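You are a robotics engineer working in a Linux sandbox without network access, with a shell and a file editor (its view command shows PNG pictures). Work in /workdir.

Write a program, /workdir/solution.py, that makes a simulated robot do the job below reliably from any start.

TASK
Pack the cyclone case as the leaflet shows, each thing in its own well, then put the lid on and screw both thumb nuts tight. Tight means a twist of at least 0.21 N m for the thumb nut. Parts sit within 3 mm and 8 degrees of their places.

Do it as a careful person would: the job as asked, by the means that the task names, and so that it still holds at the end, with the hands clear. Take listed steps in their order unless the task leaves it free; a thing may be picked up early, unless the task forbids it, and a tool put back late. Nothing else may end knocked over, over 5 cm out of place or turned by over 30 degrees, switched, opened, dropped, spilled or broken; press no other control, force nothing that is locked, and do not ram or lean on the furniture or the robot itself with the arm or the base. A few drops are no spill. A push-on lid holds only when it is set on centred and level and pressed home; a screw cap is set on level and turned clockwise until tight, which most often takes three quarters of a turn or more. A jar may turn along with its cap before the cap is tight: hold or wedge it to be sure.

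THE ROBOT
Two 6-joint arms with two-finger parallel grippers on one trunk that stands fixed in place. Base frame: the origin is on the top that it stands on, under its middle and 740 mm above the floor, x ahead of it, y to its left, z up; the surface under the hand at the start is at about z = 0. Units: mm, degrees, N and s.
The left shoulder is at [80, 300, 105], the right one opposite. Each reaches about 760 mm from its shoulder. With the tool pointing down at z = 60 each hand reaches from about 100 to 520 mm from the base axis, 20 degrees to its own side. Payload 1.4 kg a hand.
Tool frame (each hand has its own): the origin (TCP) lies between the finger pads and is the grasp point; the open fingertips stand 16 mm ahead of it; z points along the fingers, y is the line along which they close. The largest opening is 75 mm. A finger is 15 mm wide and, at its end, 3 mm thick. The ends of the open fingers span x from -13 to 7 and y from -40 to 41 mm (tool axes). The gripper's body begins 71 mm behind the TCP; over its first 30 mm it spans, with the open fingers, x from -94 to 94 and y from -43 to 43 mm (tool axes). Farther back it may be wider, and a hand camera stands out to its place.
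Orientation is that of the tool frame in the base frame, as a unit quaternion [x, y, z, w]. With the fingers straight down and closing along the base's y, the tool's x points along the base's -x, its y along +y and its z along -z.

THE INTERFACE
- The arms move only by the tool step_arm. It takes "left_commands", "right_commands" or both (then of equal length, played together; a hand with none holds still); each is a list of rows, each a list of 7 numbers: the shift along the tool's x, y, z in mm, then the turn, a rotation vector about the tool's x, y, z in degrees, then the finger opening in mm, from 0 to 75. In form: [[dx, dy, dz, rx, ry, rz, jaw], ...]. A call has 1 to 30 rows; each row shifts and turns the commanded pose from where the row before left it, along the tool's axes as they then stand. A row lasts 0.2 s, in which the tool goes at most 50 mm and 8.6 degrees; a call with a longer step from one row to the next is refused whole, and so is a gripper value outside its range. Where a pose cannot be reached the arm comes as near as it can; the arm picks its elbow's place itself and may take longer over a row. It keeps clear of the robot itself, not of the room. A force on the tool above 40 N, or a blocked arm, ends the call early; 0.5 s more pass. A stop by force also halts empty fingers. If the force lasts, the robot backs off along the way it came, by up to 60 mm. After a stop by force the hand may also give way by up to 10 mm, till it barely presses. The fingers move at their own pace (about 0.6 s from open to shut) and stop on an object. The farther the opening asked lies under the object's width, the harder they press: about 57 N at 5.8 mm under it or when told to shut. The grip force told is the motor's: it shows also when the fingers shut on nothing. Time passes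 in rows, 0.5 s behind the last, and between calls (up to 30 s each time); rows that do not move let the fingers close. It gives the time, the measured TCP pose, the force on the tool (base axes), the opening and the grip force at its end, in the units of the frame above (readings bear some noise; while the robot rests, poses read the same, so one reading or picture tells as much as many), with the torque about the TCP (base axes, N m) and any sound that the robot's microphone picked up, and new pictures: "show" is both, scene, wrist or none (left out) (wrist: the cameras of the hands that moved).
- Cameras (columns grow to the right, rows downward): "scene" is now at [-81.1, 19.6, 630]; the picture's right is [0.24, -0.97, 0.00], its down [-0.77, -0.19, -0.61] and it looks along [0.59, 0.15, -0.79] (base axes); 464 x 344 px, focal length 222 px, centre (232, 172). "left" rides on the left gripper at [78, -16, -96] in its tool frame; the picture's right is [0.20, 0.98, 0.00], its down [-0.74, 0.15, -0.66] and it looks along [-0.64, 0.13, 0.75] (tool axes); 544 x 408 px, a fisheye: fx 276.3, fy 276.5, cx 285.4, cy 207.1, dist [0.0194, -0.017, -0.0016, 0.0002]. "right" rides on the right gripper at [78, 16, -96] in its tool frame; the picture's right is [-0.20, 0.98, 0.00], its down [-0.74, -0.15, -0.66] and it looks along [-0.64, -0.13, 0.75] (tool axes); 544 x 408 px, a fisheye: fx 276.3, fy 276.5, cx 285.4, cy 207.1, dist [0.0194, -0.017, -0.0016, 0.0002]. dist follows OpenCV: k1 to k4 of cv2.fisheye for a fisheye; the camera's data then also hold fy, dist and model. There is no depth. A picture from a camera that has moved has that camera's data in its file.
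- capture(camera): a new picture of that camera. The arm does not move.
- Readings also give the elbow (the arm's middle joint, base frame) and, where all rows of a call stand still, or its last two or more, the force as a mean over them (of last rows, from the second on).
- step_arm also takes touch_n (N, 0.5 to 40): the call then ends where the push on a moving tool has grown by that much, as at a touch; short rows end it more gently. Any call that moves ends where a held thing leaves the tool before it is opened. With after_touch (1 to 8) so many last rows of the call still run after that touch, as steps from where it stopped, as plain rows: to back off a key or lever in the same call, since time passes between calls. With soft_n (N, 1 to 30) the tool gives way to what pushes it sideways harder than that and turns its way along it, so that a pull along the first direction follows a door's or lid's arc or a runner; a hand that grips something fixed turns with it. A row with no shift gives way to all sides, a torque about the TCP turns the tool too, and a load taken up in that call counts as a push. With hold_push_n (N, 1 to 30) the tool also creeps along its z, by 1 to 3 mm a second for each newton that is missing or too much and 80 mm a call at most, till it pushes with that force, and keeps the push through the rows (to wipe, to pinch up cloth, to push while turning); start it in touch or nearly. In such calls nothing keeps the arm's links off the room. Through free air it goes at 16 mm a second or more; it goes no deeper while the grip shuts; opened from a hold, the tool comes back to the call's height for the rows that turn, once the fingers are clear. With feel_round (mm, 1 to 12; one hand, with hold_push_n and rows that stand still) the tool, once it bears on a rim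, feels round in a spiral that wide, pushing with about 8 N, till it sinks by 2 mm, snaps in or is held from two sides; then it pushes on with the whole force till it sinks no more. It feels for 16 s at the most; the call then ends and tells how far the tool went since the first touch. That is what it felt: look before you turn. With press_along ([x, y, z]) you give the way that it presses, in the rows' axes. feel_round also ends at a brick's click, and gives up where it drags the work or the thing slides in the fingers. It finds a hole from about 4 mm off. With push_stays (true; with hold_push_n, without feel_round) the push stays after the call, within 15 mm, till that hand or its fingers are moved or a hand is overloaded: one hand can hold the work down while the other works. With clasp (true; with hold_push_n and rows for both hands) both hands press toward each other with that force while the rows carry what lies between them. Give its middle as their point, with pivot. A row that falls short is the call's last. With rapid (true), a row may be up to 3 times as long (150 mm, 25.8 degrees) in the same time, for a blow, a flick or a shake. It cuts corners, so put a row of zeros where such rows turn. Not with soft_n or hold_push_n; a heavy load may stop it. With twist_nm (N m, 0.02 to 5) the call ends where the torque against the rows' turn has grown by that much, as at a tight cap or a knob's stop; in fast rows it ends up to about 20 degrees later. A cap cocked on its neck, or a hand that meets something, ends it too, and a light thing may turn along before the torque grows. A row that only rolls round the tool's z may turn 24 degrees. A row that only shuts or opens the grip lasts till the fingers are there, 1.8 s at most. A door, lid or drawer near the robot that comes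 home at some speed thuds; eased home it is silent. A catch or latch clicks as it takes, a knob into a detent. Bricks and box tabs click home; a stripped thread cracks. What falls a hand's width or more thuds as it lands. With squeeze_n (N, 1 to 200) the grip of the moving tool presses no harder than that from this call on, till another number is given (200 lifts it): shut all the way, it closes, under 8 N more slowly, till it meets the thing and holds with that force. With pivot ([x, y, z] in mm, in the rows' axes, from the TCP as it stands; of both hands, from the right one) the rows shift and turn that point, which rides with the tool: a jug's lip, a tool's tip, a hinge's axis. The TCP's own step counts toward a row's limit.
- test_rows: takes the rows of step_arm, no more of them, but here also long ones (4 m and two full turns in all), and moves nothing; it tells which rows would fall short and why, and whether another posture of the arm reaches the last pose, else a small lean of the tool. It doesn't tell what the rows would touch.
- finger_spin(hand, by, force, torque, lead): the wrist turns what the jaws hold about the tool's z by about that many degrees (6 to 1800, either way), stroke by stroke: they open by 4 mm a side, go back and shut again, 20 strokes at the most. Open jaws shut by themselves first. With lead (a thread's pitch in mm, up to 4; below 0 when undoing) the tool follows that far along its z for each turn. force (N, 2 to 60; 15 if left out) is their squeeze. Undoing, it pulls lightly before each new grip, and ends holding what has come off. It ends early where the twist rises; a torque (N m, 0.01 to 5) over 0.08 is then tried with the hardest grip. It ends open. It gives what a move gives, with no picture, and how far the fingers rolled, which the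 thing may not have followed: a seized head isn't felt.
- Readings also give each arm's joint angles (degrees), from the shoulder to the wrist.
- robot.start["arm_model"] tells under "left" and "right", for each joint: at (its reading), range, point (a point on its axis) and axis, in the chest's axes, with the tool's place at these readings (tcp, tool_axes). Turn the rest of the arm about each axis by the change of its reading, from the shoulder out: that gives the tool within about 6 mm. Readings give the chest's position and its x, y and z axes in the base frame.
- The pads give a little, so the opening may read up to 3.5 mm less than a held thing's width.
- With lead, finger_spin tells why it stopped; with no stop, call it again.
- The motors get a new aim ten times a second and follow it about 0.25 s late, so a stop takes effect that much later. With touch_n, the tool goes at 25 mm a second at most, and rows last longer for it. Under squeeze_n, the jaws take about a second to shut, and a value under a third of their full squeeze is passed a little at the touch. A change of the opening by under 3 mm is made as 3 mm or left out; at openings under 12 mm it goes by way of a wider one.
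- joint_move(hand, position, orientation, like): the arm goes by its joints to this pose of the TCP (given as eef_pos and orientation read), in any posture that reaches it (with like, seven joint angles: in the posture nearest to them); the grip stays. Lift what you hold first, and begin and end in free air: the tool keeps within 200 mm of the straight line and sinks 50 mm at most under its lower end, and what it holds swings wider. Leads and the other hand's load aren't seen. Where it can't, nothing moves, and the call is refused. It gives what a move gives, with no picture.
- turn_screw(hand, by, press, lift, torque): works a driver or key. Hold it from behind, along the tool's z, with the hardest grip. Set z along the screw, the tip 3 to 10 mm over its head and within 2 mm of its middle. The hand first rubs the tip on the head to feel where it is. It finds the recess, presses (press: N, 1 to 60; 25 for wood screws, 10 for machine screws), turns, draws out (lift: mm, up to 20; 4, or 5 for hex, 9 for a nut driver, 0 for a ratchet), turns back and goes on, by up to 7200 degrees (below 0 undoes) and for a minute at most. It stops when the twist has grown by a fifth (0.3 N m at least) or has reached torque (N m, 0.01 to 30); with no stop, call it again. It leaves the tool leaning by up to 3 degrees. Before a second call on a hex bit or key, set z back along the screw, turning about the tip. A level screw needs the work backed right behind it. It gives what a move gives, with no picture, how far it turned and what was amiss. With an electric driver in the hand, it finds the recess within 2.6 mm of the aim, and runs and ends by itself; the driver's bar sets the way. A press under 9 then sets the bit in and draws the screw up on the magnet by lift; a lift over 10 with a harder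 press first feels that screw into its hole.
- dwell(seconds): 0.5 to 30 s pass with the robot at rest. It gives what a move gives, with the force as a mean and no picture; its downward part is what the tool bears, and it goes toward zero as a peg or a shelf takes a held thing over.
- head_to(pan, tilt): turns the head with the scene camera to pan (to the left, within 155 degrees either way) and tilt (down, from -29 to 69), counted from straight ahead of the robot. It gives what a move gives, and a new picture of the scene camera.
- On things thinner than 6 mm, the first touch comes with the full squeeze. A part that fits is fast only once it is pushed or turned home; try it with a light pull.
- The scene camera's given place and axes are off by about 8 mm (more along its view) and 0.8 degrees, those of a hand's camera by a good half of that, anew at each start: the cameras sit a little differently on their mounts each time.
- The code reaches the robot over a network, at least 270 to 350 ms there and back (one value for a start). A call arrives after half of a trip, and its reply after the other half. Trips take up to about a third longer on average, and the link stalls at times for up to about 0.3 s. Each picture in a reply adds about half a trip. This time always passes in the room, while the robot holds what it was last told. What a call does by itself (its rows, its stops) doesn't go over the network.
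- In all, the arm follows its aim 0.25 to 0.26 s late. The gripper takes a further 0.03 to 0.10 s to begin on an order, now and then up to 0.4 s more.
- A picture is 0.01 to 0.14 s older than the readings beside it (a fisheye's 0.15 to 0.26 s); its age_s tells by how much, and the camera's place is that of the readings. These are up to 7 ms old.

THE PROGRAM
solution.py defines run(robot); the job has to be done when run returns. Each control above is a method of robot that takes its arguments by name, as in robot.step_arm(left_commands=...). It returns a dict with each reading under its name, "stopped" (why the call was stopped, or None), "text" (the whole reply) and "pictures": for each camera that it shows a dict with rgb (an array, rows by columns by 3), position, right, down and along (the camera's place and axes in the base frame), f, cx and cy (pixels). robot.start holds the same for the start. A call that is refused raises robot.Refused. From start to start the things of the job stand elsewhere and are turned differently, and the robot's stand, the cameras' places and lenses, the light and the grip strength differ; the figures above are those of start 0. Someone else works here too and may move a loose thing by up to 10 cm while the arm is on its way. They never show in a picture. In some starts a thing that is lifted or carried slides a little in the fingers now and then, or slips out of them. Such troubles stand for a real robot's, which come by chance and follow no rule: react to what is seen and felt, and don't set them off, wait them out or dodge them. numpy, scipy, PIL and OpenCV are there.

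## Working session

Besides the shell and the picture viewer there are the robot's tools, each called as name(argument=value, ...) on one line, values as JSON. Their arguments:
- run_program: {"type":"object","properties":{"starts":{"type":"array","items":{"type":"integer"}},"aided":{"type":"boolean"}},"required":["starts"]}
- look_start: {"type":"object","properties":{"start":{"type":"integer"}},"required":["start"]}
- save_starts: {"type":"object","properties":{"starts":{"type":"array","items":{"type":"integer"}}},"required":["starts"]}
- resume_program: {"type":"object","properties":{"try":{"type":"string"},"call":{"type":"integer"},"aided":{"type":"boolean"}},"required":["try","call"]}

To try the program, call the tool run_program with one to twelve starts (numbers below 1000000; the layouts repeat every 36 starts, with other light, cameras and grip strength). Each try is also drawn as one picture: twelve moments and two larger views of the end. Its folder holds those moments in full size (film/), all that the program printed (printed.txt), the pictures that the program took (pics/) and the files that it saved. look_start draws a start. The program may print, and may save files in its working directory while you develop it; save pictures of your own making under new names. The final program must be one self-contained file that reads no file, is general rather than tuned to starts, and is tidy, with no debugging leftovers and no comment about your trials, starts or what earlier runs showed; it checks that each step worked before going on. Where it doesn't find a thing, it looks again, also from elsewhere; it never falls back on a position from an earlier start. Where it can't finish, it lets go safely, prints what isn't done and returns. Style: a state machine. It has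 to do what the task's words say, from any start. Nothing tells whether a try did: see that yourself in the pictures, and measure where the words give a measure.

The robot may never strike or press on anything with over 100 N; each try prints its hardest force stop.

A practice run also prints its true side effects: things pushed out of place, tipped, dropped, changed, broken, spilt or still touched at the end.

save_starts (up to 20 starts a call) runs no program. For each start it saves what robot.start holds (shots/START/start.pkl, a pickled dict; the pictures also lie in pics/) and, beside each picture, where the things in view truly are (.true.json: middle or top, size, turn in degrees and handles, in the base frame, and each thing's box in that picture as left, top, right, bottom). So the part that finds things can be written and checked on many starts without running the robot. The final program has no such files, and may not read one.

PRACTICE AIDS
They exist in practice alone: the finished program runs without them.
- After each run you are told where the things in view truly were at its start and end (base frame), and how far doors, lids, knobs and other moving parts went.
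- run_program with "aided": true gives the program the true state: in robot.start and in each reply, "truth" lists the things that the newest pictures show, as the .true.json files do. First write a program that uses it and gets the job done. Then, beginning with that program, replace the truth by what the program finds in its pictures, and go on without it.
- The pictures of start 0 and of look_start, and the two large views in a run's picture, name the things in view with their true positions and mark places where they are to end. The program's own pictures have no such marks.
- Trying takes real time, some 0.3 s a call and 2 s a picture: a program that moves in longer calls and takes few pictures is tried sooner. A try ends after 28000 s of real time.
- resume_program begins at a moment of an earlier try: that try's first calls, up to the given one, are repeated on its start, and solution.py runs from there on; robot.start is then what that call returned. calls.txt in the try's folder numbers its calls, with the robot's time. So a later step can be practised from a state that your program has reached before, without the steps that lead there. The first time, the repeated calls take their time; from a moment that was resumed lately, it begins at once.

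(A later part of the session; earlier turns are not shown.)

```bash
cd /workdir; cat src/d_plan.py; cat src/b_zkit.py
```

```text
# ---------------------------------------------------------------- planning

# A station is a way for a hand to be at a thing: the thing's pose, the tool's pose in the thing's frame, the thing's
# width there, the opening of the fingers, how far the hand can rise straight, and the shift to its standoff.
Station = namedtuple("Station", "cost hand pose hold width opening rise lift")
# A plan is a pick and where it leads: to a seat or, without one, to a pose on the table.
# For a nut on its stud it has a stroke instead: the clockwise angles from the pick between which the hand turns.
Plan = namedtuple("Plan", "cost body pick seat goal stroke", defaults=[None])
Holds = namedtuple("Holds", "pose width pitch")
# Flat things that lie awkwardly far away are gripped askew, and the shutting fingers turn or tip them by these angles.
MISFITS = [(0, 0), *((skew, 0) for skew in (-15, 15, -30, 30, -42, 42)), *((0, tip) for tip in (-20, 20, -32, 32)),
           *((skew, tip) for skew in pm(25) for tip in pm(25))]


def holds_of(kind, fallen=False):
    """The ways to hold a kind, with more of them for one that has fallen over; a positive pitch lowers the camera."""
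    shape, period = SHAPES[kind], KINDS[kind].period
    size, middle = shape.high - shape.low, shift(*shape.middle)
    grips = [(shift(x, 0, z) @ turn(2, flip), width, (*range(-70, 0, 10), *range(0, 55, 5), 54, 57, 60, 62, 64, 66, 69))
             for x, z, width in KINDS[kind].holds for flip in range(0, period or 1, 180)]
    if fallen:
        grips += [(middle @ shift(z=z), size[1], [*range(-135, -74, 15), *range(75, 136, 15)])
                  for z in ((-17, 0) if size[2] > 50 else (2,))]
    if fallen and period:
        end = turn(1, 90) @ turn(2, 90) if size[0] > size[2] else turn(2, 90)
        grips += [(middle @ end @ turn(0, side) @ shift(z=size.max() / 2 - 14) @ turn(2, flip), np.median(size), range(-120, 121, 15))
                  for side in (0, 180) for flip in (0, 180)]
    elif fallen:
        grips += [(middle @ turn(0, side), size[2], [0]) for side in pm(90)]
    return Holds(*map(np.array, zip(*[(grip @ turn(1, 180 - pitch) @ shift(z=-PAD), width, pitch)
                                      for grip, width, pitches in grips for pitch in pitches])))


def seat_pose(world, seat):
    return world.case.pose() @ shift(seat.x, seat.y, seat.z)


def reachable(world, hand, tools):
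    """Joint angles for tool poses, and how far their readings stay from the limits."""
    q = inverse(hand, tools)
    return q, slack(q - world.joints[hand].error())


def leaning(world, hand, tools):
    """The same, but the tool leans outward where the wrist can't bend far enough."""
    limit = HIGH[3] - 3 + world.joints[hand].error()[3]
    for _ in range(4):
        q = np.nan_to_num(inverse(hand, tools))
        lean = turn(2, q[..., 0]) @ turn(1, -0.7 * np.clip(q[..., 3] - limit, 0, 15)) @ turn(2, -q[..., 0])
        tools = about(place(tools), lean) @ tools
    return reachable(world, hand, tools)


def stations(world, hand, body, pose, holds, seat=None, picking=False, without=()):
    """For each hold on a body at a pose: the best station of a hand, or None."""
    spins = np.arange(0, 360, KINDS[body.kind].period or 10)
    lying = picking and pose[2, 2] < 0.9
    misfits = np.array(MISFITS[:1 if body.round or lying or not picking else 7 if body.kind == "lid" else None])
    misfit, spin, hold = (a.ravel() for a in np.meshgrid(np.arange(len(misfits)), spins, np.arange(len(holds.pose))))
    poses, pads, (skew, tip) = pose @ turn(2, spin), place(holds.pose[hold] @ shift(z=PAD)), misfits[misfit].T
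    level = abs((poses @ holds.pose[hold])[:, 2, 1]) < 0.15
    halfway, poses = (poses @ about(pads, turn(2, share * skew) @ turn(0, share * tip)) for share in (0.5, 1))
    tools = shift(z=2.0 * lying) @ poses @ holds.pose[hold]
    q, spare = reachable(world, hand, tools)
    i = np.flatnonzero((spare > 1.5) & level & (tools[:, 2, 2] < -0.3))

    needed = seat.mouth - seat.z + 10 if seat else 12
    up = max(95 - body.shape.lowest(pose), needed + 60 * (body.kind == "lid" and seat is not None), needed + 20)
    back = unit((BASE[hand] - place(pose)) * (1, 1, 0))
    rises = np.array([r for r in (70, 45, 30) if up > r > needed] + [needed])
    lifts = np.array([back * b + Z * (up - less) for b, less in ((0, 0), (20, 0), (40, 10), (70, 20))[:2 if seat else 4]])
    risen = reachable(world, hand, shift(z=rises)[:, None] @ tools[i])[1] > 1
    stood = leaning(world, hand, shift(*lifts.T)[:, None] @ tools[i])[1] > 1
    good = stood.any(0) & risen[-1]
    i, rise, lift = i[good], rises[risen.argmax(0)][good], lifts[stood.argmax(0)][good]
    best = [None] * len(holds.pose)
    if not len(i):
        return best
    tools, q, hold, halfway, poses, skew = tools[i], q[i], hold[i], halfway[i], poses[i], np.hypot(skew, 1.2 * tip)[i]

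    bare = Room(world, hand, (body, *without))
    room = Room(world, hand, (body, *without), [(body.shape, pose)] * picking)
    openings = np.minimum(holds.width[hold] + skew * 0.8 + np.array([8, 14, 22] if picking else [8])[:, None], 75)
    early = 0 if picking else np.clip(FOAM + 6 - apply(tools, FINGER_TIPS)[..., 2].min(1), 4, 8 if seat else 4)
    fingers = np.array([room.fingers(shift(z=early) @ tools, opening) for opening in openings])
    opening = openings[fingers.argmax(0), np.arange(len(i))]
    clear = np.minimum(fingers.max(0), room.rest(q, opening))
    k = np.flatnonzero((clear > 0) & (np.min([norm(place(tools) - base) for base in BASE.values()], 0) < 300))
    for way in (Z * rise[k, None], lift[k]) if len(k) else ():
        clear[k] = np.minimum(clear[k], room.leave(leaning(world, hand, shift(*way.T) @ tools[k])[0], opening[k]))
    k = np.flatnonzero((clear > 0) & ((skew > 0) | (not picking and not seat)))
    for swept in (halfway, poses) if len(k) else ():
        clear[k] = np.minimum(clear[k], bare.gaps(apply(swept[k], CLOUDS[body.kind]), bare.parts + bare.foot))
    k = np.flatnonzero((clear > 0) & (norm(lift[:, :2]) > 0) & (rise < 70) & (not seat))
    for share in (0.4, 1.0) if len(k) else ():
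        way = shift(*(lift[k] * share + Z * rise[k, None] * (1 - share)).T)
        clear[k] = np.min([clear[k], room.fingers(way @ tools[k], opening[k]),
                           np.nan_to_num(room.rest(leaning(world, hand, way @ tools[k])[0], opening[k]), nan=-1),
                           bare.around(apply(way @ poses[k], CLOUDS[body.kind]))], 0)

    pitch, lean = holds.pitch[hold], between(tools[:, :3, 2], -Z)
    cost = 30 / (np.clip(clear, 0, 12) + 0.5) + np.maximum(0, 8 - spare[i]) / 2 + np.maximum(0, 45 - rise) / 15
    cost += np.maximum(0, -35 - q[:, 2]) / 5 + skew / 4 + lean / 15 + abs(pads[i, 0]) / 12
    cost += 12 * sum(norm(q - failure) < 20 for failure in world.failures[hand])
    if seat:
        cost += np.maximum(0, pitch - 30) / 3 + np.maximum(0, pitch - 40) / 1.5 + np.maximum(0, -pitch) / 6
    for k in np.argsort(-cost):
        if clear[k] > 1:
            best[hold[k]] = Station(cost[k], hand, poses[k], inv(poses[k]) @ tools[k], holds.width[hold[k]], opening[k], rise[k], lift[k])
    return best


def either_hand(world, *args, **options):
    """The stations of both hands, and their costs."""
    found = [s for hand in HANDS for s in stations(world, hand, *args, **options)]
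    return found, np.array([s.cost if s else np.inf for s in found])


def free_spots(world, body, shun=(), count=7):
    """Roomy places on the table, between the arms' feet and the big things, which are known to stand on it."""
    known = np.vstack([apply(b.pose(), b.shape.box)[:, :2] for b in world.present("case", "lid", "leaflet") if b.status != "held"]
                      + [BASE[hand][:2] for hand in HANDS])
    spots = np.stack(np.meshgrid(np.arange(80, 600, 20), np.arange(-500, 561, 20), 10), -1).reshape(-1, 3)
    planes = ConvexHull(known).equations
    spots = spots[((spots[:, :2] @ planes[:, :2].T + planes[:, 2]).max(1) < 0) & (apply(inv(world.case.pose()), spots)[:, 1] < 130)]
    room = Room(world, "left", [body])
    gap = np.min([shape.distance(apply(inv(pose), spots)) for shape, pose in room.parts + room.foot], 0) - body.shape.high[1]
    reach = np.array([norm((spots - BASE[hand])[:, :2]) for hand in HANDS])
    merit = np.minimum(gap, 75) - np.maximum(0, reach.max(0) - 440) / 5 - np.maximum(0, 200 - reach.min(0)) / 2
    merit[np.any([gap < 14, *(norm(spots - point) < 150 for point in shun)], 0)] = -np.inf
    chosen = []
    while len(chosen) < count and np.isfinite(merit.max()):
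        chosen.append(spots[merit.argmax()] * (1, 1, 0))
        merit[norm(spots - spots[merit.argmax()]) < 70] = -np.inf
    return chosen


def table_poses(body, spot, fallen):
    """The poses in which a body may be put on a spot of the table."""
    upright, *others = rests(body.kind)
    return [shift(*spot) @ turn(2, yaw) @ rest for rest in [upright] + others * fallen
            for yaw in range(0, KINDS[body.kind].period or 1 if rest is upright else 360, 30)]


def plan_relay(world, body, holds, picks, first, last, shun=()):
    """The first move of the cheapest way to a seat by way of the table; first and last are the holds' costs at its ends."""
    useful = np.flatnonzero(np.isfinite(np.minimum(first, last)).reshape(2, -1).any(0) | body.fallen)
    both, holds = np.r_[useful, useful + len(holds.pose)], Holds(*(column[useful] for column in holds))
    best, poses, costs = Plan(np.inf, body, None, None, None), [], []
    for spot in free_spots(world, body, shun):
        poses += table_poses(body, spot, body.fallen)
        costs += [either_hand(world, body, pose, holds)[1] for pose in poses[len(costs):]]
        middle, onward, upright = np.array(costs), last[both], np.array(poses)[:, 2, 2] > 0.9
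        for _ in range(3):
            rest = np.minimum(np.min(middle + onward, 1), np.where(upright, 80, np.inf))[:, None] + np.where(upright, 6, 20)[:, None]
            onward = np.minimum(onward, np.min(middle + rest, 0))
        total = first[both] + middle + rest
        n, k = np.unravel_index(total.argmin(), total.shape)
        best = Plan(total[n, k], body, picks[both[k]], None, poses[n])
        if best.cost < first.min() + min(last.min(), 80) + (150 if body.fallen else 22):
            break
    return best


def plan_step(world, bodies, seats, doubt):
    """The next move toward filling one of the seats, or None; doubt makes the choice of a grip vary."""
    plans, relays = [Plan(np.inf, None, None, None, None)], []
    for body in bodies:
        holds = holds_of(body.kind, body.fallen)
        picks, first = either_hand(world, body, body.pose(), holds, picking=True)
        first += RANDOM.uniform(0, 5 * doubt[body], len(first)) + 5 * doubt[body]
        for seat in seats if np.isfinite(first.min()) else ():
            if seat.kind == body.kind:
                last = either_hand(world, body, seat_pose(world, seat), holds, seat)[1]
                k = np.argmin(first + last)
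                plans.append(Plan(first[k] + last[k], body, picks[k], seat, None))
                relays.append((first.min() + last.min() + 14, body, holds, picks, first, last))
    if relays:
        bound, *relay = min(relays, key=lambda r: r[0])
        if bound < min(plan.cost for plan in plans):
            plans.append(plan_relay(world, *relay))
    best = min(plans, key=lambda plan: plan.cost)
    return best if np.isfinite(best.cost) else plan_clearing(world, bodies, seats)


def plan_screwing(world, body, seat):
    """The hand and hold that give a nut on its stud the longest stroke, or None."""
    holds, angles, plans = holds_of("nut"), np.arange(-230, 231, 10), []
    holds = Holds(*(column[abs(holds.pitch) <= 30] for column in holds))
    for pick in filter(None, either_hand(world, body, seat_pose(world, seat) @ shift(z=-4), holds, picking=True)[0]):
        tools, room = pick.pose @ turn(2, -angles) @ pick.hold, Room(world, pick.hand, [body])
        q, spare = reachable(world, pick.hand, tools)
        free = (spare > 3) & (np.minimum(room.rest(np.nan_to_num(q), pick.opening), room.fingers(tools, pick.opening)) > 3)
        first = angles[~free & (angles < 0)].max(initial=angles[0]) + 10
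        last = min(angles[~free & (angles > 0)].min(initial=angles[-1]) - 10, first + 190)
        if last - first >= 40:
            plans.append(Plan(pick.cost + 3000 / (last - first), body, pick, seat, None, (first, last)))
    return min(plans, key=lambda plan: plan.cost, default=None)


def plan_clearing(world, bodies, seats):
    """A move that takes away a thing which keeps the hands from a body or a seat, or None."""
    loose = [b for b in world.present() if b.status == "loose" and b.kind not in ("case", "leaflet", "lid")]
    jobs = [(body, body.pose(), {"picking": True}) for body in bodies]
    jobs += [(body, seat_pose(world, seat), {"seat": seat}) for seat in seats for body in bodies if body.kind == seat.kind]
    for body, pose, options in jobs:
        def possible(without):
            return np.isfinite(either_hand(world, body, pose, holds_of(body.kind, body.fallen), without=without, **options)[1].min())

        near = sorted((b for b in loose if b is not body), key=lambda b: norm(b.middle() - place(pose)))[:5]
        if possible([]) or not possible(near):
            continue
        for other in sorted(near, key=lambda b: not possible([b])):
            holds = holds_of(other.kind, other.fallen)
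            picks, first = either_hand(world, other, other.pose(), holds, picking=True)
            plan = np.isfinite(first.min()) and plan_relay(world, other, holds, picks, first, np.ones(len(first)), [place(pose)])
            if plan and np.isfinite(plan.cost):
                return plan
    return None

# ---------------------------------------------------------------- the kit
# A thing's frame lies under its middle, x along its length, its front toward -y.

FLOOR, TRAY, FOAM, LID, STUD_X, STUD_TOP = 12.0, 33.0, 40.0, 55.0, 122.0, 102.0
PLAY_IN_WELL = 0.72
TORCH_AXIS = shift(z=14.5) @ turn(1, 90)
SHAPES = {
    "battery": Shape(lathe([(0, 15.6), (0.9, 16.5), (40.8, 16.5)], "navy"),
                     lathe([(40.8, 16.5), (58, 16.5)], "yellow"),
                     lathe([(58, 16.5), (58.8, 16.3)], "steel")),
    "tube": Shape(lathe([(0, 11), (1, 12), (21.6, 12)], "teal"),
                  lathe([(21.6, 12), (52.7, 12)], "white"),
                  lathe([(52.7, 12), (66, 12)], "teal")),
    "flask": Shape(lathe([(0, 13.1), (0.9, 14), (14.5, 14)], "black"),
                   lathe([(14.5, 14), (36.2, 14)], "white"),
                   lathe([(36.2, 14), (42.5, 14), (50.8, 8.4)], "brown"),
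                   lathe([(50.8, 8.4), (65, 8.4)], "white")),
    "candle": Shape(lathe([(0, 13.8), (1.2, 15), (56.5, 15)], "wax")),
    "bandage": Shape(lathe([(0, 16.2), (1.8, 18), (16, 18)], "pink"),
                     lathe([(16, 18), (38, 18)], "white"),
                     lathe([(38, 18), (52.4, 18)], "pink")),
    "radio": Shape(rounded(47.7, 13.5, 62, 3.6, 1.7, "green"),
                   block(pm(37.8), pm(1.1, 5.7), (62, 64), "steel", bulky=False),
                   block((6, 43), (-13.55, -13.5), (37.2, 54.5), "wax", bulky=False)),
    "torch": Shape(lathe([(-50, 14.5), (-36.3, 14.5)], "black", TORCH_AXIS),
                   lathe([(-36.3, 12.5), (17.8, 12.5)], "yellow", TORCH_AXIS),
                   lathe([(17.8, 12.5), (25.9, 14.5), (49.8, 14.5)], "black", TORCH_AXIS, top="steel")),
    "tin": Shape(rounded(51, 12, 60, 12.5, 0.3, "gold"),
                 block(pm(43), pm(12.05), pm(23, 30), "red", bulky=False)),
    "matchbox": Shape(block(pm(18.5), pm(8), (0, 53.8), "blue", [(X, "brown"), (-X, "brown")])),
    "nut": Shape(lathe([(0, 8.5), (6.6, 8.5)], "black"),
                 lathe([(6.6, 14.6), (7.7, 15.7), (20.9, 15.7), (22, 14.6)], "black")),
    "lid": Shape(block(pm(140), pm(100), (0, LID), "orange"),
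                 block(pm(44.5), pm(6.5), (75.5, 84.6), "black"),
                 *[block(pm(6.5, x), pm(6.5), (LID, 75.5), "black") for x in pm(38)],
                 block(pm(85), (-73.7, -39.3), (LID, LID + 0.05), "white", bulky=False),
                 *[lathe([(LID, 5.3), (LID + 0.05, 5.3)], "black", shift(x), sides=12, bulky=False) for x in pm(STUD_X)]),
    "leaflet": Shape(Solid(apply(shift(y=-97) @ turn(0, -30), block(pm(212), (0, 2), (2, 305), None).points), "print")),
}

# The leaflet's steps: kind, place in the case, and the height of its foot where it starts to fit.
Seat = namedtuple("Seat", "kind x y z mouth")
STEPS = [[Seat("battery", x, 71, FLOOR, FOAM) for x in (-112, -68, -24, 20)],
         [Seat("flask", 107, 71, FLOOR, FOAM), Seat("tube", 63, 71, FLOOR, FOAM)],
         [Seat("torch", 56, 21, 27, FOAM), Seat("radio", -58, 21, FLOOR, FOAM)],
         [Seat("tin", x, -25, FLOOR, FOAM) for x in pm(56)],
         [Seat("candle", x, -71, FLOOR, FOAM) for x in (-107, -60, -13)],
         [Seat("bandage", 102, -71, FLOOR, FOAM), Seat("matchbox", 43, -71, FLOOR, FOAM)],
         [Seat("lid", 0, 0, TRAY, STUD_TOP - LID + 3)],
         [Seat("nut", x, 0, STUD_TOP - 7, STUD_TOP) for x in pm(STUD_X)]]
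SEATS = [seat for step in STEPS for seat in step]
WELLS = [seat for seat in SEATS if seat.mouth == FOAM]
WELL_KINDS = [seat.kind for seat in WELLS]

# period: the turn after which a thing looks the same (0 if round); telltales: the paints to look for;
# squeeze: the grip force; holds: x, z and width of the places to grip.
Kind = namedtuple("Kind", "count period telltales squeeze holds")
KINDS = {
    "case": Kind(1, 360, ["foam", "orange"], 0, ()),
    "leaflet": Kind(1, 360, ["print"], 0, ()),
    "lid": Kind(1, 360, ["orange"], 55, [(0, 75, 13)]),
    "battery": Kind(4, 0, ["navy", "yellow"], 40, [(0, 49, 33)]),
    "flask": Kind(1, 0, ["brown", "black", "white"], 35, [(0, 59, 17)]),
    "tube": Kind(1, 0, ["teal"], 30, [(0, 53, 24)]),
    "torch": Kind(1, 360, ["yellow"], 40, [(0, 19, 25), (-15, 19, 25)]),
    "radio": Kind(1, 360, ["green"], 45, [(0, 49, 28), (-20, 49, 28), (20, 49, 28)]),
    "tin": Kind(2, 180, ["gold", "red"], 45, [(0, 49, 24), (-20, 49, 24), (20, 49, 24)]),
    "candle": Kind(3, 0, ["wax"], 30, [(0, 50, 30)]),
    "bandage": Kind(1, 0, ["pink"], 20, [(0, 45, 36)]),
    "matchbox": Kind(1, 180, ["blue"], 20, [(0, 45, 16)]),
    "nut": Kind(2, 0, ["black"], 40, [(0, 16, 32)]),
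}


def well(seat):
    """The dark opening of a seat's well in the foam."""
    half = {"radio": (48, 14), "torch": (50, 15)}.get(seat.kind, SHAPES[seat.kind].high[:2]) + np.full(2, PLAY_IN_WELL)
    if KINDS[seat.kind].period:
        return block(pm(half[0], seat.x), pm(half[1], seat.y), (FOAM, FOAM + 0.05), "well", bulky=False)
    return lathe([(FOAM, half[0]), (FOAM + 0.05, half[0])], "well", shift(seat.x, seat.y), bulky=False)


SHAPES["case"] = Shape(
    Solid([(x, y, z) for z, cut in ((0, 4.6), (4.6, 0), (TRAY, 0)) for x in pm(140 - cut) for y in pm(100 - cut)], "orange"),
    block(pm(135.3), pm(95.3), (TRAY, FOAM), "foam"),
    *map(well, WELLS),
    *[lathe([(low, r), (high, r)], "steel", shift(x), sides=12)
      for x in pm(STUD_X) for low, high, r in ((FOAM, 83, 5.3), (83, STUD_TOP, 3.9))])
LEAFLET_BULK = Shape(Solid([(x, y, z) for x in pm(212) for y, z in ((-98, 0), (55, 267), (62, 267), (110, 0))], None))
LEAFLET_PLACE = shift(y=270)


def rests(kind):
    """The ways in which a thing can lie still with its middle over the origin; upright comes first."""
    shape, turns = SHAPES[kind], [EYE]
    if kind == "nut":
        turns += list(turn(1, [47, 90, 180]))
    elif kind not in ("case", "leaflet", "lid", "torch"):
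        turns += [*turn(0, pm(90)), *turn(1, pm(90))] if KINDS[kind].period else [turn(1, 90)]
    poses = np.array(turns) @ shift(z=-shape.middle[2])
    return shift(z=-apply(poses, shape.corners)[..., 2].min(1)) @ poses


# ---------------------------------------------------------------- the robot's body

def finger(side):
    """A finger in the tool frame, shut; side is the sign of y on which it stands."""
    tip, kink, root = (np.array([(8.2, 0, z), (8.2, front, z), (x, 0, z_back), (x, back, z_back)]) * (1, side, 1)
                       for z, front, x, z_back, back in ((13.5, 2.8, -4.2, 14.2, 2.8), (-11.8, 7, -23.5, -11.8, 3.8),
                                                         (-53.9, 24.5, -54.5, -53.9, 12)))
    return Shape(Solid([*tip, *kink], "finger"), Solid([*kink, *root], "finger"),
                 block((-85, 10), (-2 * side, 29 * side), (-75, -51.9), None))


FINGERS = [finger(side) for side in (-1, 1)]
MOUNT = {hand: np.array([[0.2028 * s, -0.7385, -0.6431, 78.2], [0.9792, 0.153 * s, 0.1332 * s, -15.8 * s],
                         [0, -0.6567, 0.7541, -96.1], [0, 0, 0, 1]]) for hand, s in zip(HANDS, (1, -1))}
GRIPPER = Shape(Solid([(x, y, z) for x, z in ((12, -58), (-86, -58), (-96, -70), (-96, -105), (12, -105)) for y in pm(56)], None),
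                lathe([(-215, 42), (-100, 42)], None, shift(-44), sides=8))
STALK = {hand: Shape(Solid([*lathe([(-20, 16.5), (-1, 16.5)], None, MOUNT[hand], sides=10).points,
                            *block((-20, -10), pm(9), (-135, -110), None).points], None)) for hand in HANDS}
UPPER_ARM = Shape(block(pm(48), pm(50), (-45, UPPER + 48), None))
FOREARM = Shape(Solid([(x, y, z) for x, zs in ((-48, (-48, 85)), (60, (-10, 100)), (290, (15, 105)))
                       for y in pm(50) for z in zs], None))
WRIST_BLOCK = Shape(block((-42, 112), pm(48), (-40, 82), None))
FOOT = Shape(block(pm(42), pm(105), (0, 12), None), lathe([(0, 46), (75, 46)], None, sides=12))
KEEP_OUT = Shape(block(pm(50), pm(115), (0, 67), None))
POLE_FOOT = Shape(lathe([(0, 55), (45, 55)], None, sides=12))
POLE = Shape(*POLE_FOOT.solids, lathe([(0, 28), (560, 28)], None, sides=8))
```

```bash
cd /workdir; cp -r src old/src_ctx10; cat src/c_vision.py | sed -n 1,380p
```

```text
# ---------------------------------------------------------------- pictures

STRIDE = 3
SIGHT = 280.0
RANDOM = np.random.default_rng(0)


def climb(score, dims, rounds=6, count=100):
    """The best of a brood of vectors that starts as standard normal draws, and its score."""
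    brood = np.vstack([np.zeros(dims), RANDOM.normal(size=(3 * count, dims))])
    for _ in range(rounds):
        scores = score(brood)
        elite = brood[np.argsort(-scores)[:count // 8]]
        a, b, c = elite[RANDOM.integers(len(elite), size=(3, count))]
        brood = np.vstack([elite, a + 0.6 * (b - c) + RANDOM.normal(0, 0.02, a.shape)])
    return brood[0], scores.max()


class Lens:
    """A camera's projection and the colour that the table has in it."""

    def __init__(self, picture):
        self.height, self.width = picture["rgb"].shape[:2]
        self.focal = np.array([picture["f"], picture.get("fy", picture["f"])])
        self.centre = np.array([picture["cx"], picture["cy"]])
        self.angles = np.linspace(0, 1.55, 800)
        self.radii = np.tan(self.angles)
        if "dist" in picture:
            self.radii = self.angles * np.polyval([*picture["dist"][::-1], 1], self.angles ** 2)
        cells = np.stack(np.meshgrid(np.arange(1, self.width + 1, STRIDE), np.arange(1, self.height + 1, STRIDE)), -1)
        self.rows, self.columns = cells.shape[:2]
        self.cells = cells.reshape(-1, 2)
        self.grid = self.rays(self.cells)
        self.white = None

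    def pixels(self, points):
        out = np.hypot(points[..., 0], points[..., 1]) + 1e-9
        scale = np.interp(np.arctan2(out, points[..., 2]), self.angles, self.radii) / out
        return points[..., :2] * scale[..., None] * self.focal + self.centre

    def rays(self, pixels):
        flat = (pixels - self.centre) / self.focal
        angle = np.interp(norm(flat), self.radii, self.angles)[..., None]
        return np.concatenate([unit(flat) * np.sin(angle), np.cos(angle)], -1)

    def inside(self, pixels, margin=0):
        u, v = pixels[..., 0], pixels[..., 1]
        return ((u >= margin) & (u <= self.width - 1 - margin) & (v >= margin) & (v <= self.height - 1 - margin)
                & ((u - self.centre[0]) ** 2 + (v - self.centre[1]) ** 2 < (292 - margin) ** 2))

    def index(self, pixels):
        """Flat pixel and cell numbers."""
        u = np.clip(pixels[..., 0] + 0.5, 0, self.width - 1).astype(int)
        v = np.clip(pixels[..., 1] + 0.5, 0, self.height - 1).astype(int)
        return v * self.width + u, v // STRIDE * self.columns + u // STRIDE

    def balance(self, rgb):
        """Takes the table's colour from the commonest light, greenish shade of a picture."""
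        rgb = rgb[::2, ::2].reshape(-1, 3) + 1.0
        tint = np.log(rgb[:, [0, 2]] / rgb[:, [1]])
        green = (tint[:, 0] < -0.02) & (tint[:, 0] > -0.6) & (abs(tint[:, 1] + 0.08) < 0.25) & (rgb[:, 1] > 60)
        if green.mean() > 0.05:
            near = norm(tint - np.median(tint[green], 0)) < 0.06
            self.white = np.median(rgb[green & near], 0) if (green & near).any() else self.white


class View:
    """One picture, with the log-likelihood of every paint at each of its pixels."""

    def __init__(self, lens, picture, mount):
        self.lens, self.mount = lens, mount
        self.rgb = cv2.GaussianBlur(np.float32(picture["rgb"]), (0, 0), 0.7)
        if lens.white is None:
            lens.balance(self.rgb)
        white = np.float32(TABLE_RGB if lens.white is None else lens.white)
        colour = np.log(self.rgb.reshape(-1, 3) / white + np.float32(0.08)).T
        terms = np.vstack([colour, colour[[0, 1, 2, 0, 0, 1]] * colour[[0, 1, 2, 1, 2, 2]]])
        self.like = np.zeros((UNKNOWN + 1, colour.shape[1]), np.float32)
        for row, (mean, triangle, stray) in zip(self.like, COLOURS.values()):
            mean, root = np.array(mean), np.zeros((3, 3))
            root[np.tril_indices(3)] = triangle
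            k = np.linalg.inv(root @ root.T)
            weights = np.float32([*(k @ mean), *(-np.diag(k) / 2), -k[0, 1], -k[0, 2], -k[1, 2]])
            level = (np.log(np.linalg.det(k)) - mean @ k @ mean) / 2 - 2
            np.maximum(weights @ terms + np.float32(level), np.float32(np.log(stray)), out=row)

    @property
    def camera(self):
        return self.mount.pose()

    def shows(self, point):
        return self.lens.inside(self.lens.pixels(apply(inv(self.camera), point[None])), 5)[0]

    def gain(self, paint, other, pixel):
        """How much better one paint explains the pixels than another."""
        return np.clip(self.like[paint, pixel] - self.like[other, pixel], -4, 4)

    def match(self, shape, poses, behind, density=1):
        """Summed gain and visible area (px) of a shape at some poses."""
        points, normals, paints, area = shape.skin(density * int(60 + min(shape.radius ** 2 / 15, 900)))
        poses = inv(self.camera) @ poses
        points = apply(poses, points)
        far = norm(points)
        facing = -np.sum(points * (normals @ np.swapaxes(poses[..., :3, :3], -1, -2)), -1)
        pixels = self.lens.pixels(points)
        pixel, cell = self.lens.index(pixels)
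        depth, paint = behind
        shown = (facing > 0) & self.lens.inside(pixels) & (far < depth[cell] + 3)
        weight = shown * facing / far ** 3 * area * self.lens.focal.prod()
        return np.sum(weight * self.gain(paints, paint[cell], pixel), -1), weight.sum(-1)

    def find_edges(self, pixels, normals, paints, reach):
        """Offsets along the normals to the steps between two paints; NaN where there is none."""
        steps = np.arange(-reach - 2, reach + 2.1, 0.5)
        lines = np.float32(pixels[:, None] + normals[:, None] * steps[:, None])
        aside = np.float32(normals[:, None, ::-1] * (1, -1))
        profile = sum(cv2.remap(self.rgb, lines + k * aside, None, cv2.INTER_LINEAR) for k in (-1, 0, 1)) / 3
        slope = norm(profile[:, 4:] - profile[:, :-4]) / 2
        side = np.clip(self.gain(paints[:, :1], paints[:, 1:], self.lens.index(lines)[0]), -2, 2)
        contrast = side[:, :-8] - side[:, 8:]
        left, peak, right = slope[:, 1:-3], slope[:, 2:-2], slope[:, 3:-1]
        merit = np.log(peak + 1e-3) + 0.5 * contrast - (steps[4:-4] / reach) ** 2
        merit[(peak < left) | (peak <= right) | (peak < 2.5) | (contrast < 0.7)] = -np.inf
        best = np.arange(len(merit)), merit.argmax(1)
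        fine = (right - left)[best] / np.maximum((2 * peak - left - right)[best], 1e-6) / 4
        return np.where(np.isfinite(merit[best]), steps[4:-4][best[1]] + fine, np.nan)

    def marks(self, parts, count, reach):
        """For the first so many parts: points on their visible edges, the normals, and where the picture has them."""
        lens, camera = self.lens, self.camera
        owner, local, points, ahead = [], [], [], []
        for k, (shape, pose) in enumerate(parts[:count]):
            T = inv(camera) @ pose
            p, along = shape.outline(place(inv(T)), np.clip(shape.radius / norm(place(T)) / 7, 3 / lens.focal[0], 6 / lens.focal[0]))
            owner, local = owner + [np.full(len(p), k)], local + [p]
            points, ahead = points + [apply(T, p)], ahead + [apply(T, p + 0.1 * along)]
        owner, local, points, ahead = (np.concatenate(a) for a in (owner, local, points, ahead))
        pixels = lens.pixels(points)
        normals = unit(lens.pixels(ahead) - pixels)[:, ::-1] * (1, -1)
        i = np.flatnonzero(lens.inside(pixels, reach + 4))
        probes = pixels[i, None] + normals[i, None] * np.array([-2.5, -1, 0, 1, 2.5])[:, None]
        depth, paint = (a.reshape(-1, 5) for a in front(cast(parts, camera, lens.rays(probes).reshape(-1, 3))))
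        clean = ((depth[:, 2] > norm(points[i]) - 0.5) & (paint[:, 1] != paint[:, 3])
                 & (paint[:, 0] == paint[:, 1]) & (paint[:, 3] == paint[:, 4]))
        i, paint = i[clean], paint[clean]
        offsets = self.find_edges(pixels[i], normals[i], paint[:, [1, 3]], reach) if len(i) else np.zeros(0)
        found = pixels[i] + normals[i] * offsets[:, None]
        return [(local[i][own], normals[i][own], found[own]) for k in range(count) for own in [owner[i] == k]]

    def tug(self, camera, pose, marks, reach):
        """Stiffness and force with which the marks draw a thing, and how many of them agree with it."""
        local, normals, found = (a[np.isfinite(marks[2][:, 0])] for a in marks)
        points = apply(pose, local)
        pixels = self.lens.pixels(apply(inv(camera), points + np.vstack([np.zeros(3), 0.01 * np.eye(3)])[:, None]))
        miss = np.sum((found - pixels[0]) * normals, 1)
        slope = np.sum((pixels[1:] - pixels[0]) * normals, 2).T / 0.01
        wrench = np.hstack([np.cross(points, slope), slope])
        weight = 1 / (1 + (miss / (0.3 * reach)) ** 2) / (0.5 ** 2 * max(1, len(miss) / 40))
        return wrench.T * weight @ wrench, wrench.T @ (weight * miss), np.exp(-miss ** 2 / 2).sum()

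    def rate(self, shape, pose, others, behind):
        camera = self.camera
        marks = self.marks([(shape, pose), *others], 1, 2)[0]
        return Fit(pose, *self.match(shape, pose, behind, 3), self.tug(camera, pose, marks, 2)[2], len(marks[0]))

    def search(self, shape, pivot, pose, sigma, behind):
        """The pose, loose about a pivot, at which a shape's paints explain most."""
        free, offset = np.flatnonzero(sigma > 0.5), inv(pivot) @ pose

        def poses(z):
            v = np.zeros(z.shape[:-1] + (6,))
            v[..., free] = z * sigma[free]
            return pivot @ twist(v) @ offset

        z, gain = climb(lambda z: self.match(shape, poses(z), behind)[0], len(free), 2 + len(free), 24 * len(free))
        return poses(z), gain

    def settle(self, shape, pivot, pose, sigma, others):
        """The pose, loose about a pivot, at which a shape's edges fit best."""
        camera, offset, v = self.camera, inv(pivot) @ pose, np.zeros(6)
        spring = 1 / (sigma + 1e-3) ** 2
        for reach in (5, 3):
            marks = self.marks([(shape, pose), *others], 1, reach)[0]
            for _ in range(3):
                stiffness, force, _ = self.tug(camera, pose, marks, reach)
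                screws = adjoint(pivot @ twist(v))
                v += np.linalg.solve(screws.T @ stiffness @ screws + np.diag(spring), screws.T @ force - spring * v)
                pose = pivot @ twist(v) @ offset
        return pose


class Fit(namedtuple("Fit", "pose gain area support marks")):
    """How a thing at a pose agrees with a picture: by colour over its area, and by edges at its marks."""

    @property
    def merit(self):
        return self.gain / max(60, np.sqrt(self.area)) + self.support - 0.4 * self.marks

    @property
    def rank(self):
        """Where a picture leaves it open, a thing more likely stands than lies."""
        return self.merit + 4 * (self.pose[2, 2] > 0.9)

    @property
    def good(self):
        colour, edges = self.gain / max(self.area, 1), self.support / max(self.marks, 1)
        return self.support > 7 and colour > 0.3 and edges > 0.4 and colour + 4 * edges > 3.4

    @property
    def fair(self):
        """Shiny things mirror the table and pale ones have faint edges, so one clear sign may make up for the other."""
        return (self.good or self.support > max(20, 0.5 * self.marks) and self.gain > -0.2 * self.area
                or self.support > max(12, 0.25 * self.marks) and self.gain > 2.2 * self.area)


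def cast(parts, camera, rays):
    """Depth and paint that each (shape, pose) shows along camera rays; the table comes last."""
    depth = np.full((len(parts) + 1, len(rays)), np.inf, np.float32)
    paint = np.full(depth.shape, TABLE, np.uint8)
    for k, (shape, pose) in enumerate(parts):
        T = inv(pose) @ camera
        i = rays_near(apply(inv(T), shape.middle[None])[0], shape.radius, np.zeros(3), rays)
        if len(i):
            depth[k, i], paint[k, i] = shape.hit(place(T), rays[i] @ T[:3, :3].T)
    depth[-1] = (camera[2, 3] + 5) / np.maximum(-rays @ camera[2, :3], 1e-3)
    return depth, paint


def front(layers, without=None):
    """Depth and paint of the nearest layer."""
    depth, paint = layers if without is None else (np.delete(a, without, 0) for a in layers)
    nearest = depth.argmin(0), np.arange(depth.shape[1])
    return depth[nearest], paint[nearest]


# ---------------------------------------------------------------- the filter
# Six unknowns belong to each frame: a rotation vector and a shift, or an arm's joint errors.

JOINT_ERROR = np.full(6, 2.0)
SAG = np.array([0.4, 0.4, 0.4, 1.3, 1.3, 1.3])
MOUNT_ERROR = np.array([0.5, 0.5, 0.5, 3.5, 3.5, 3.5])
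HEAD_ERROR = np.array([0.8, 0.8, 0.8, 6.0, 6.0, 10.0])
FLAT = np.array([0.05, 0.05, 8.0, 7.0, 7.0, 0.1])
ASKEW = np.array([10.0, 10.0, 8.0, 7.0, 7.0, 9.0])
SLID = np.array([0.4, 10.0, 0.4, 4.0, 0.2, 4.0])
SEATED = np.array([1.0, 1.0, 0.5, 0.4, 0.4, 0.3])
NUDGE = np.array([0.0, 0.0, 0.1, 0.3, 0.3, 0.0])
PAD = 6.0
FIXED = np.full(6, 0.01)
READING = np.array([0.06, 0.06, 0.06, 0.05, 0.05, 0.05])


def slop_of(kind, slop):
    """A nut's outline hardly tells its tilt, so that isn't left loose."""
    return np.minimum(slop, (1, 1, 99, 99, 99, 99)) if kind == "nut" else slop


def adjoint(T):
    """Maps a twist in the frame T to spin (radians) and shift at the origin of the base frame."""
    spin = np.radians(T[:3, :3])
    return np.block([[spin, np.zeros((3, 3))], [np.cross(place(T), spin.T).T, T[:3, :3]]])


class Filter:
    def __init__(self):
        self.x, self.cov = np.zeros(0), np.zeros((0, 0))

    def new_slot(self):
        self.x, self.cov = np.pad(self.x, (0, 6)), np.pad(self.cov, (0, 6))
        return slice(len(self.x) - 6, len(self.x))

    def fade(self, slot, keep, sigma):
        """Keeps a share of what is known about a slot and makes up the rest with noise."""
        self.x[slot] *= keep
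        self.cov[slot] *= keep
        self.cov[:, slot] *= keep
        self.blur(slot, np.sqrt(1 - keep ** 2) * sigma)

    def blur(self, slot, sigma):
        self.cov[slot, slot] += np.diag(np.square(sigma))

    def measure(self, rows, misses, noise):
        """Takes in that rows @ (change of the unknowns) should come to the misses; noise is a covariance's root."""
        gain = np.linalg.solve(rows @ self.cov @ rows.T + noise @ noise.T, rows @ self.cov).T
        self.x += gain @ misses
        self.cov -= gain @ rows @ self.cov


class Frame:
    """The pose parent @ anchor @ (twist of the unknowns) @ offset."""

    def __init__(self, state, parent, anchor, sigma):
        self.state, self.slot = state, state.new_slot()
        self.parent, self.anchor, self.offset = parent, anchor, EYE
        state.blur(self.slot, sigma)

    def pivot(self):
        return (self.parent.pose() if self.parent else EYE) @ self.anchor @ twist(self.state.x[self.slot])

    def pose(self):
        return self.pivot() @ self.offset

    def screws(self):
        """How the frame moves with each unknown of the filter."""
        screws = self.parent.screws() if self.parent else np.zeros((6, len(self.state.x)))
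        screws[:, self.slot] = adjoint(self.pivot())
        return screws

    def put(self, parent, pivot, pose, sigma):
        """Starts anew at a pose, loose about the pivot's axes."""
        self.parent, self.offset = parent, inv(pivot) @ pose
        self.anchor = inv(parent.pose()) @ pivot if parent else pivot
        self.state.fade(self.slot, 0.0, sigma)

    def hand_over(self, parent, pivot):
        """Rides with another parent from now on, and keeps what is known of its pose."""
        change = np.eye(len(self.state.x))
        change[self.slot] = np.linalg.solve(adjoint(pivot), self.screws() - (parent.screws() if parent else 0))
        cov = change @ self.state.cov @ change.T
        self.put(parent, pivot, self.pose(), FIXED)
        self.state.cov = cov


class Joints(Frame):
    """An arm's flange, from its joint readings and their errors."""

    def __init__(self, state, hand):
        super().__init__(state, None, EYE, JOINT_ERROR)
        self.hand, self.read = hand, np.zeros(6)

    def error(self):
        return self.state.x[self.slot]

    def angles(self):
        return self.read + self.error()

    def pose(self):
        return forward(self.hand, self.angles())

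    def screws(self):
        screws = np.zeros((6, len(self.state.x)))
        pose, slope = slopes(self.hand, self.angles())
        screws[:, self.slot] = adjoint(pose) @ slope
        return screws


class Body(Frame):
    """A thing that has been seen; it is loose, held, packed, or lost from sight."""

    def __init__(self, state, kind):
        super().__init__(state, None, EYE, FLAT)
        self.kind, self.shape, self.round = kind, SHAPES[kind], KINDS[kind].period == 0
        self.status, self.slop, self.facing, self.sightings, self.fit = "lost", FLAT, 0.0, 0, None
        self.strayed = False

    @property
    def fallen(self):
        return bool(self.pose()[2, 2] < 0.9)

    def middle(self):
        return apply(self.pose(), self.shape.middle[None])[0]

    def put(self, parent, pivot, pose, sigma):
        """A torch looks the same however it is rolled, so a loose one counts as level."""
        if self.kind == "torch" and self.status == "loose":
            pose = pose @ about(self.shape.middle, turn(0, heading(pose[2, [2, 1]] * (1, -1))))
        super().put(parent, pivot, pose, sigma)

    def lay(self, pose, slop=FLAT):
        """Starts anew at a pose; slop tells in which ways it may lie otherwise."""
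        self.status, self.slop = "loose", slop_of(self.kind, slop) * (1, 1, not self.round or pose[2, 2] < 0.9, 1, 1, 1)
        self.put(None, shift(*apply(pose, self.shape.middle[None])[0]), pose, self.slop)


class Finger:
    def __init__(self, tool, side):
        self.tool, self.side, self.width = tool, side, 75.0
        self.kind, self.status, self.shape, self.screws = "finger", "finger", FINGERS[side > 0], tool.screws

    def pose(self):
```

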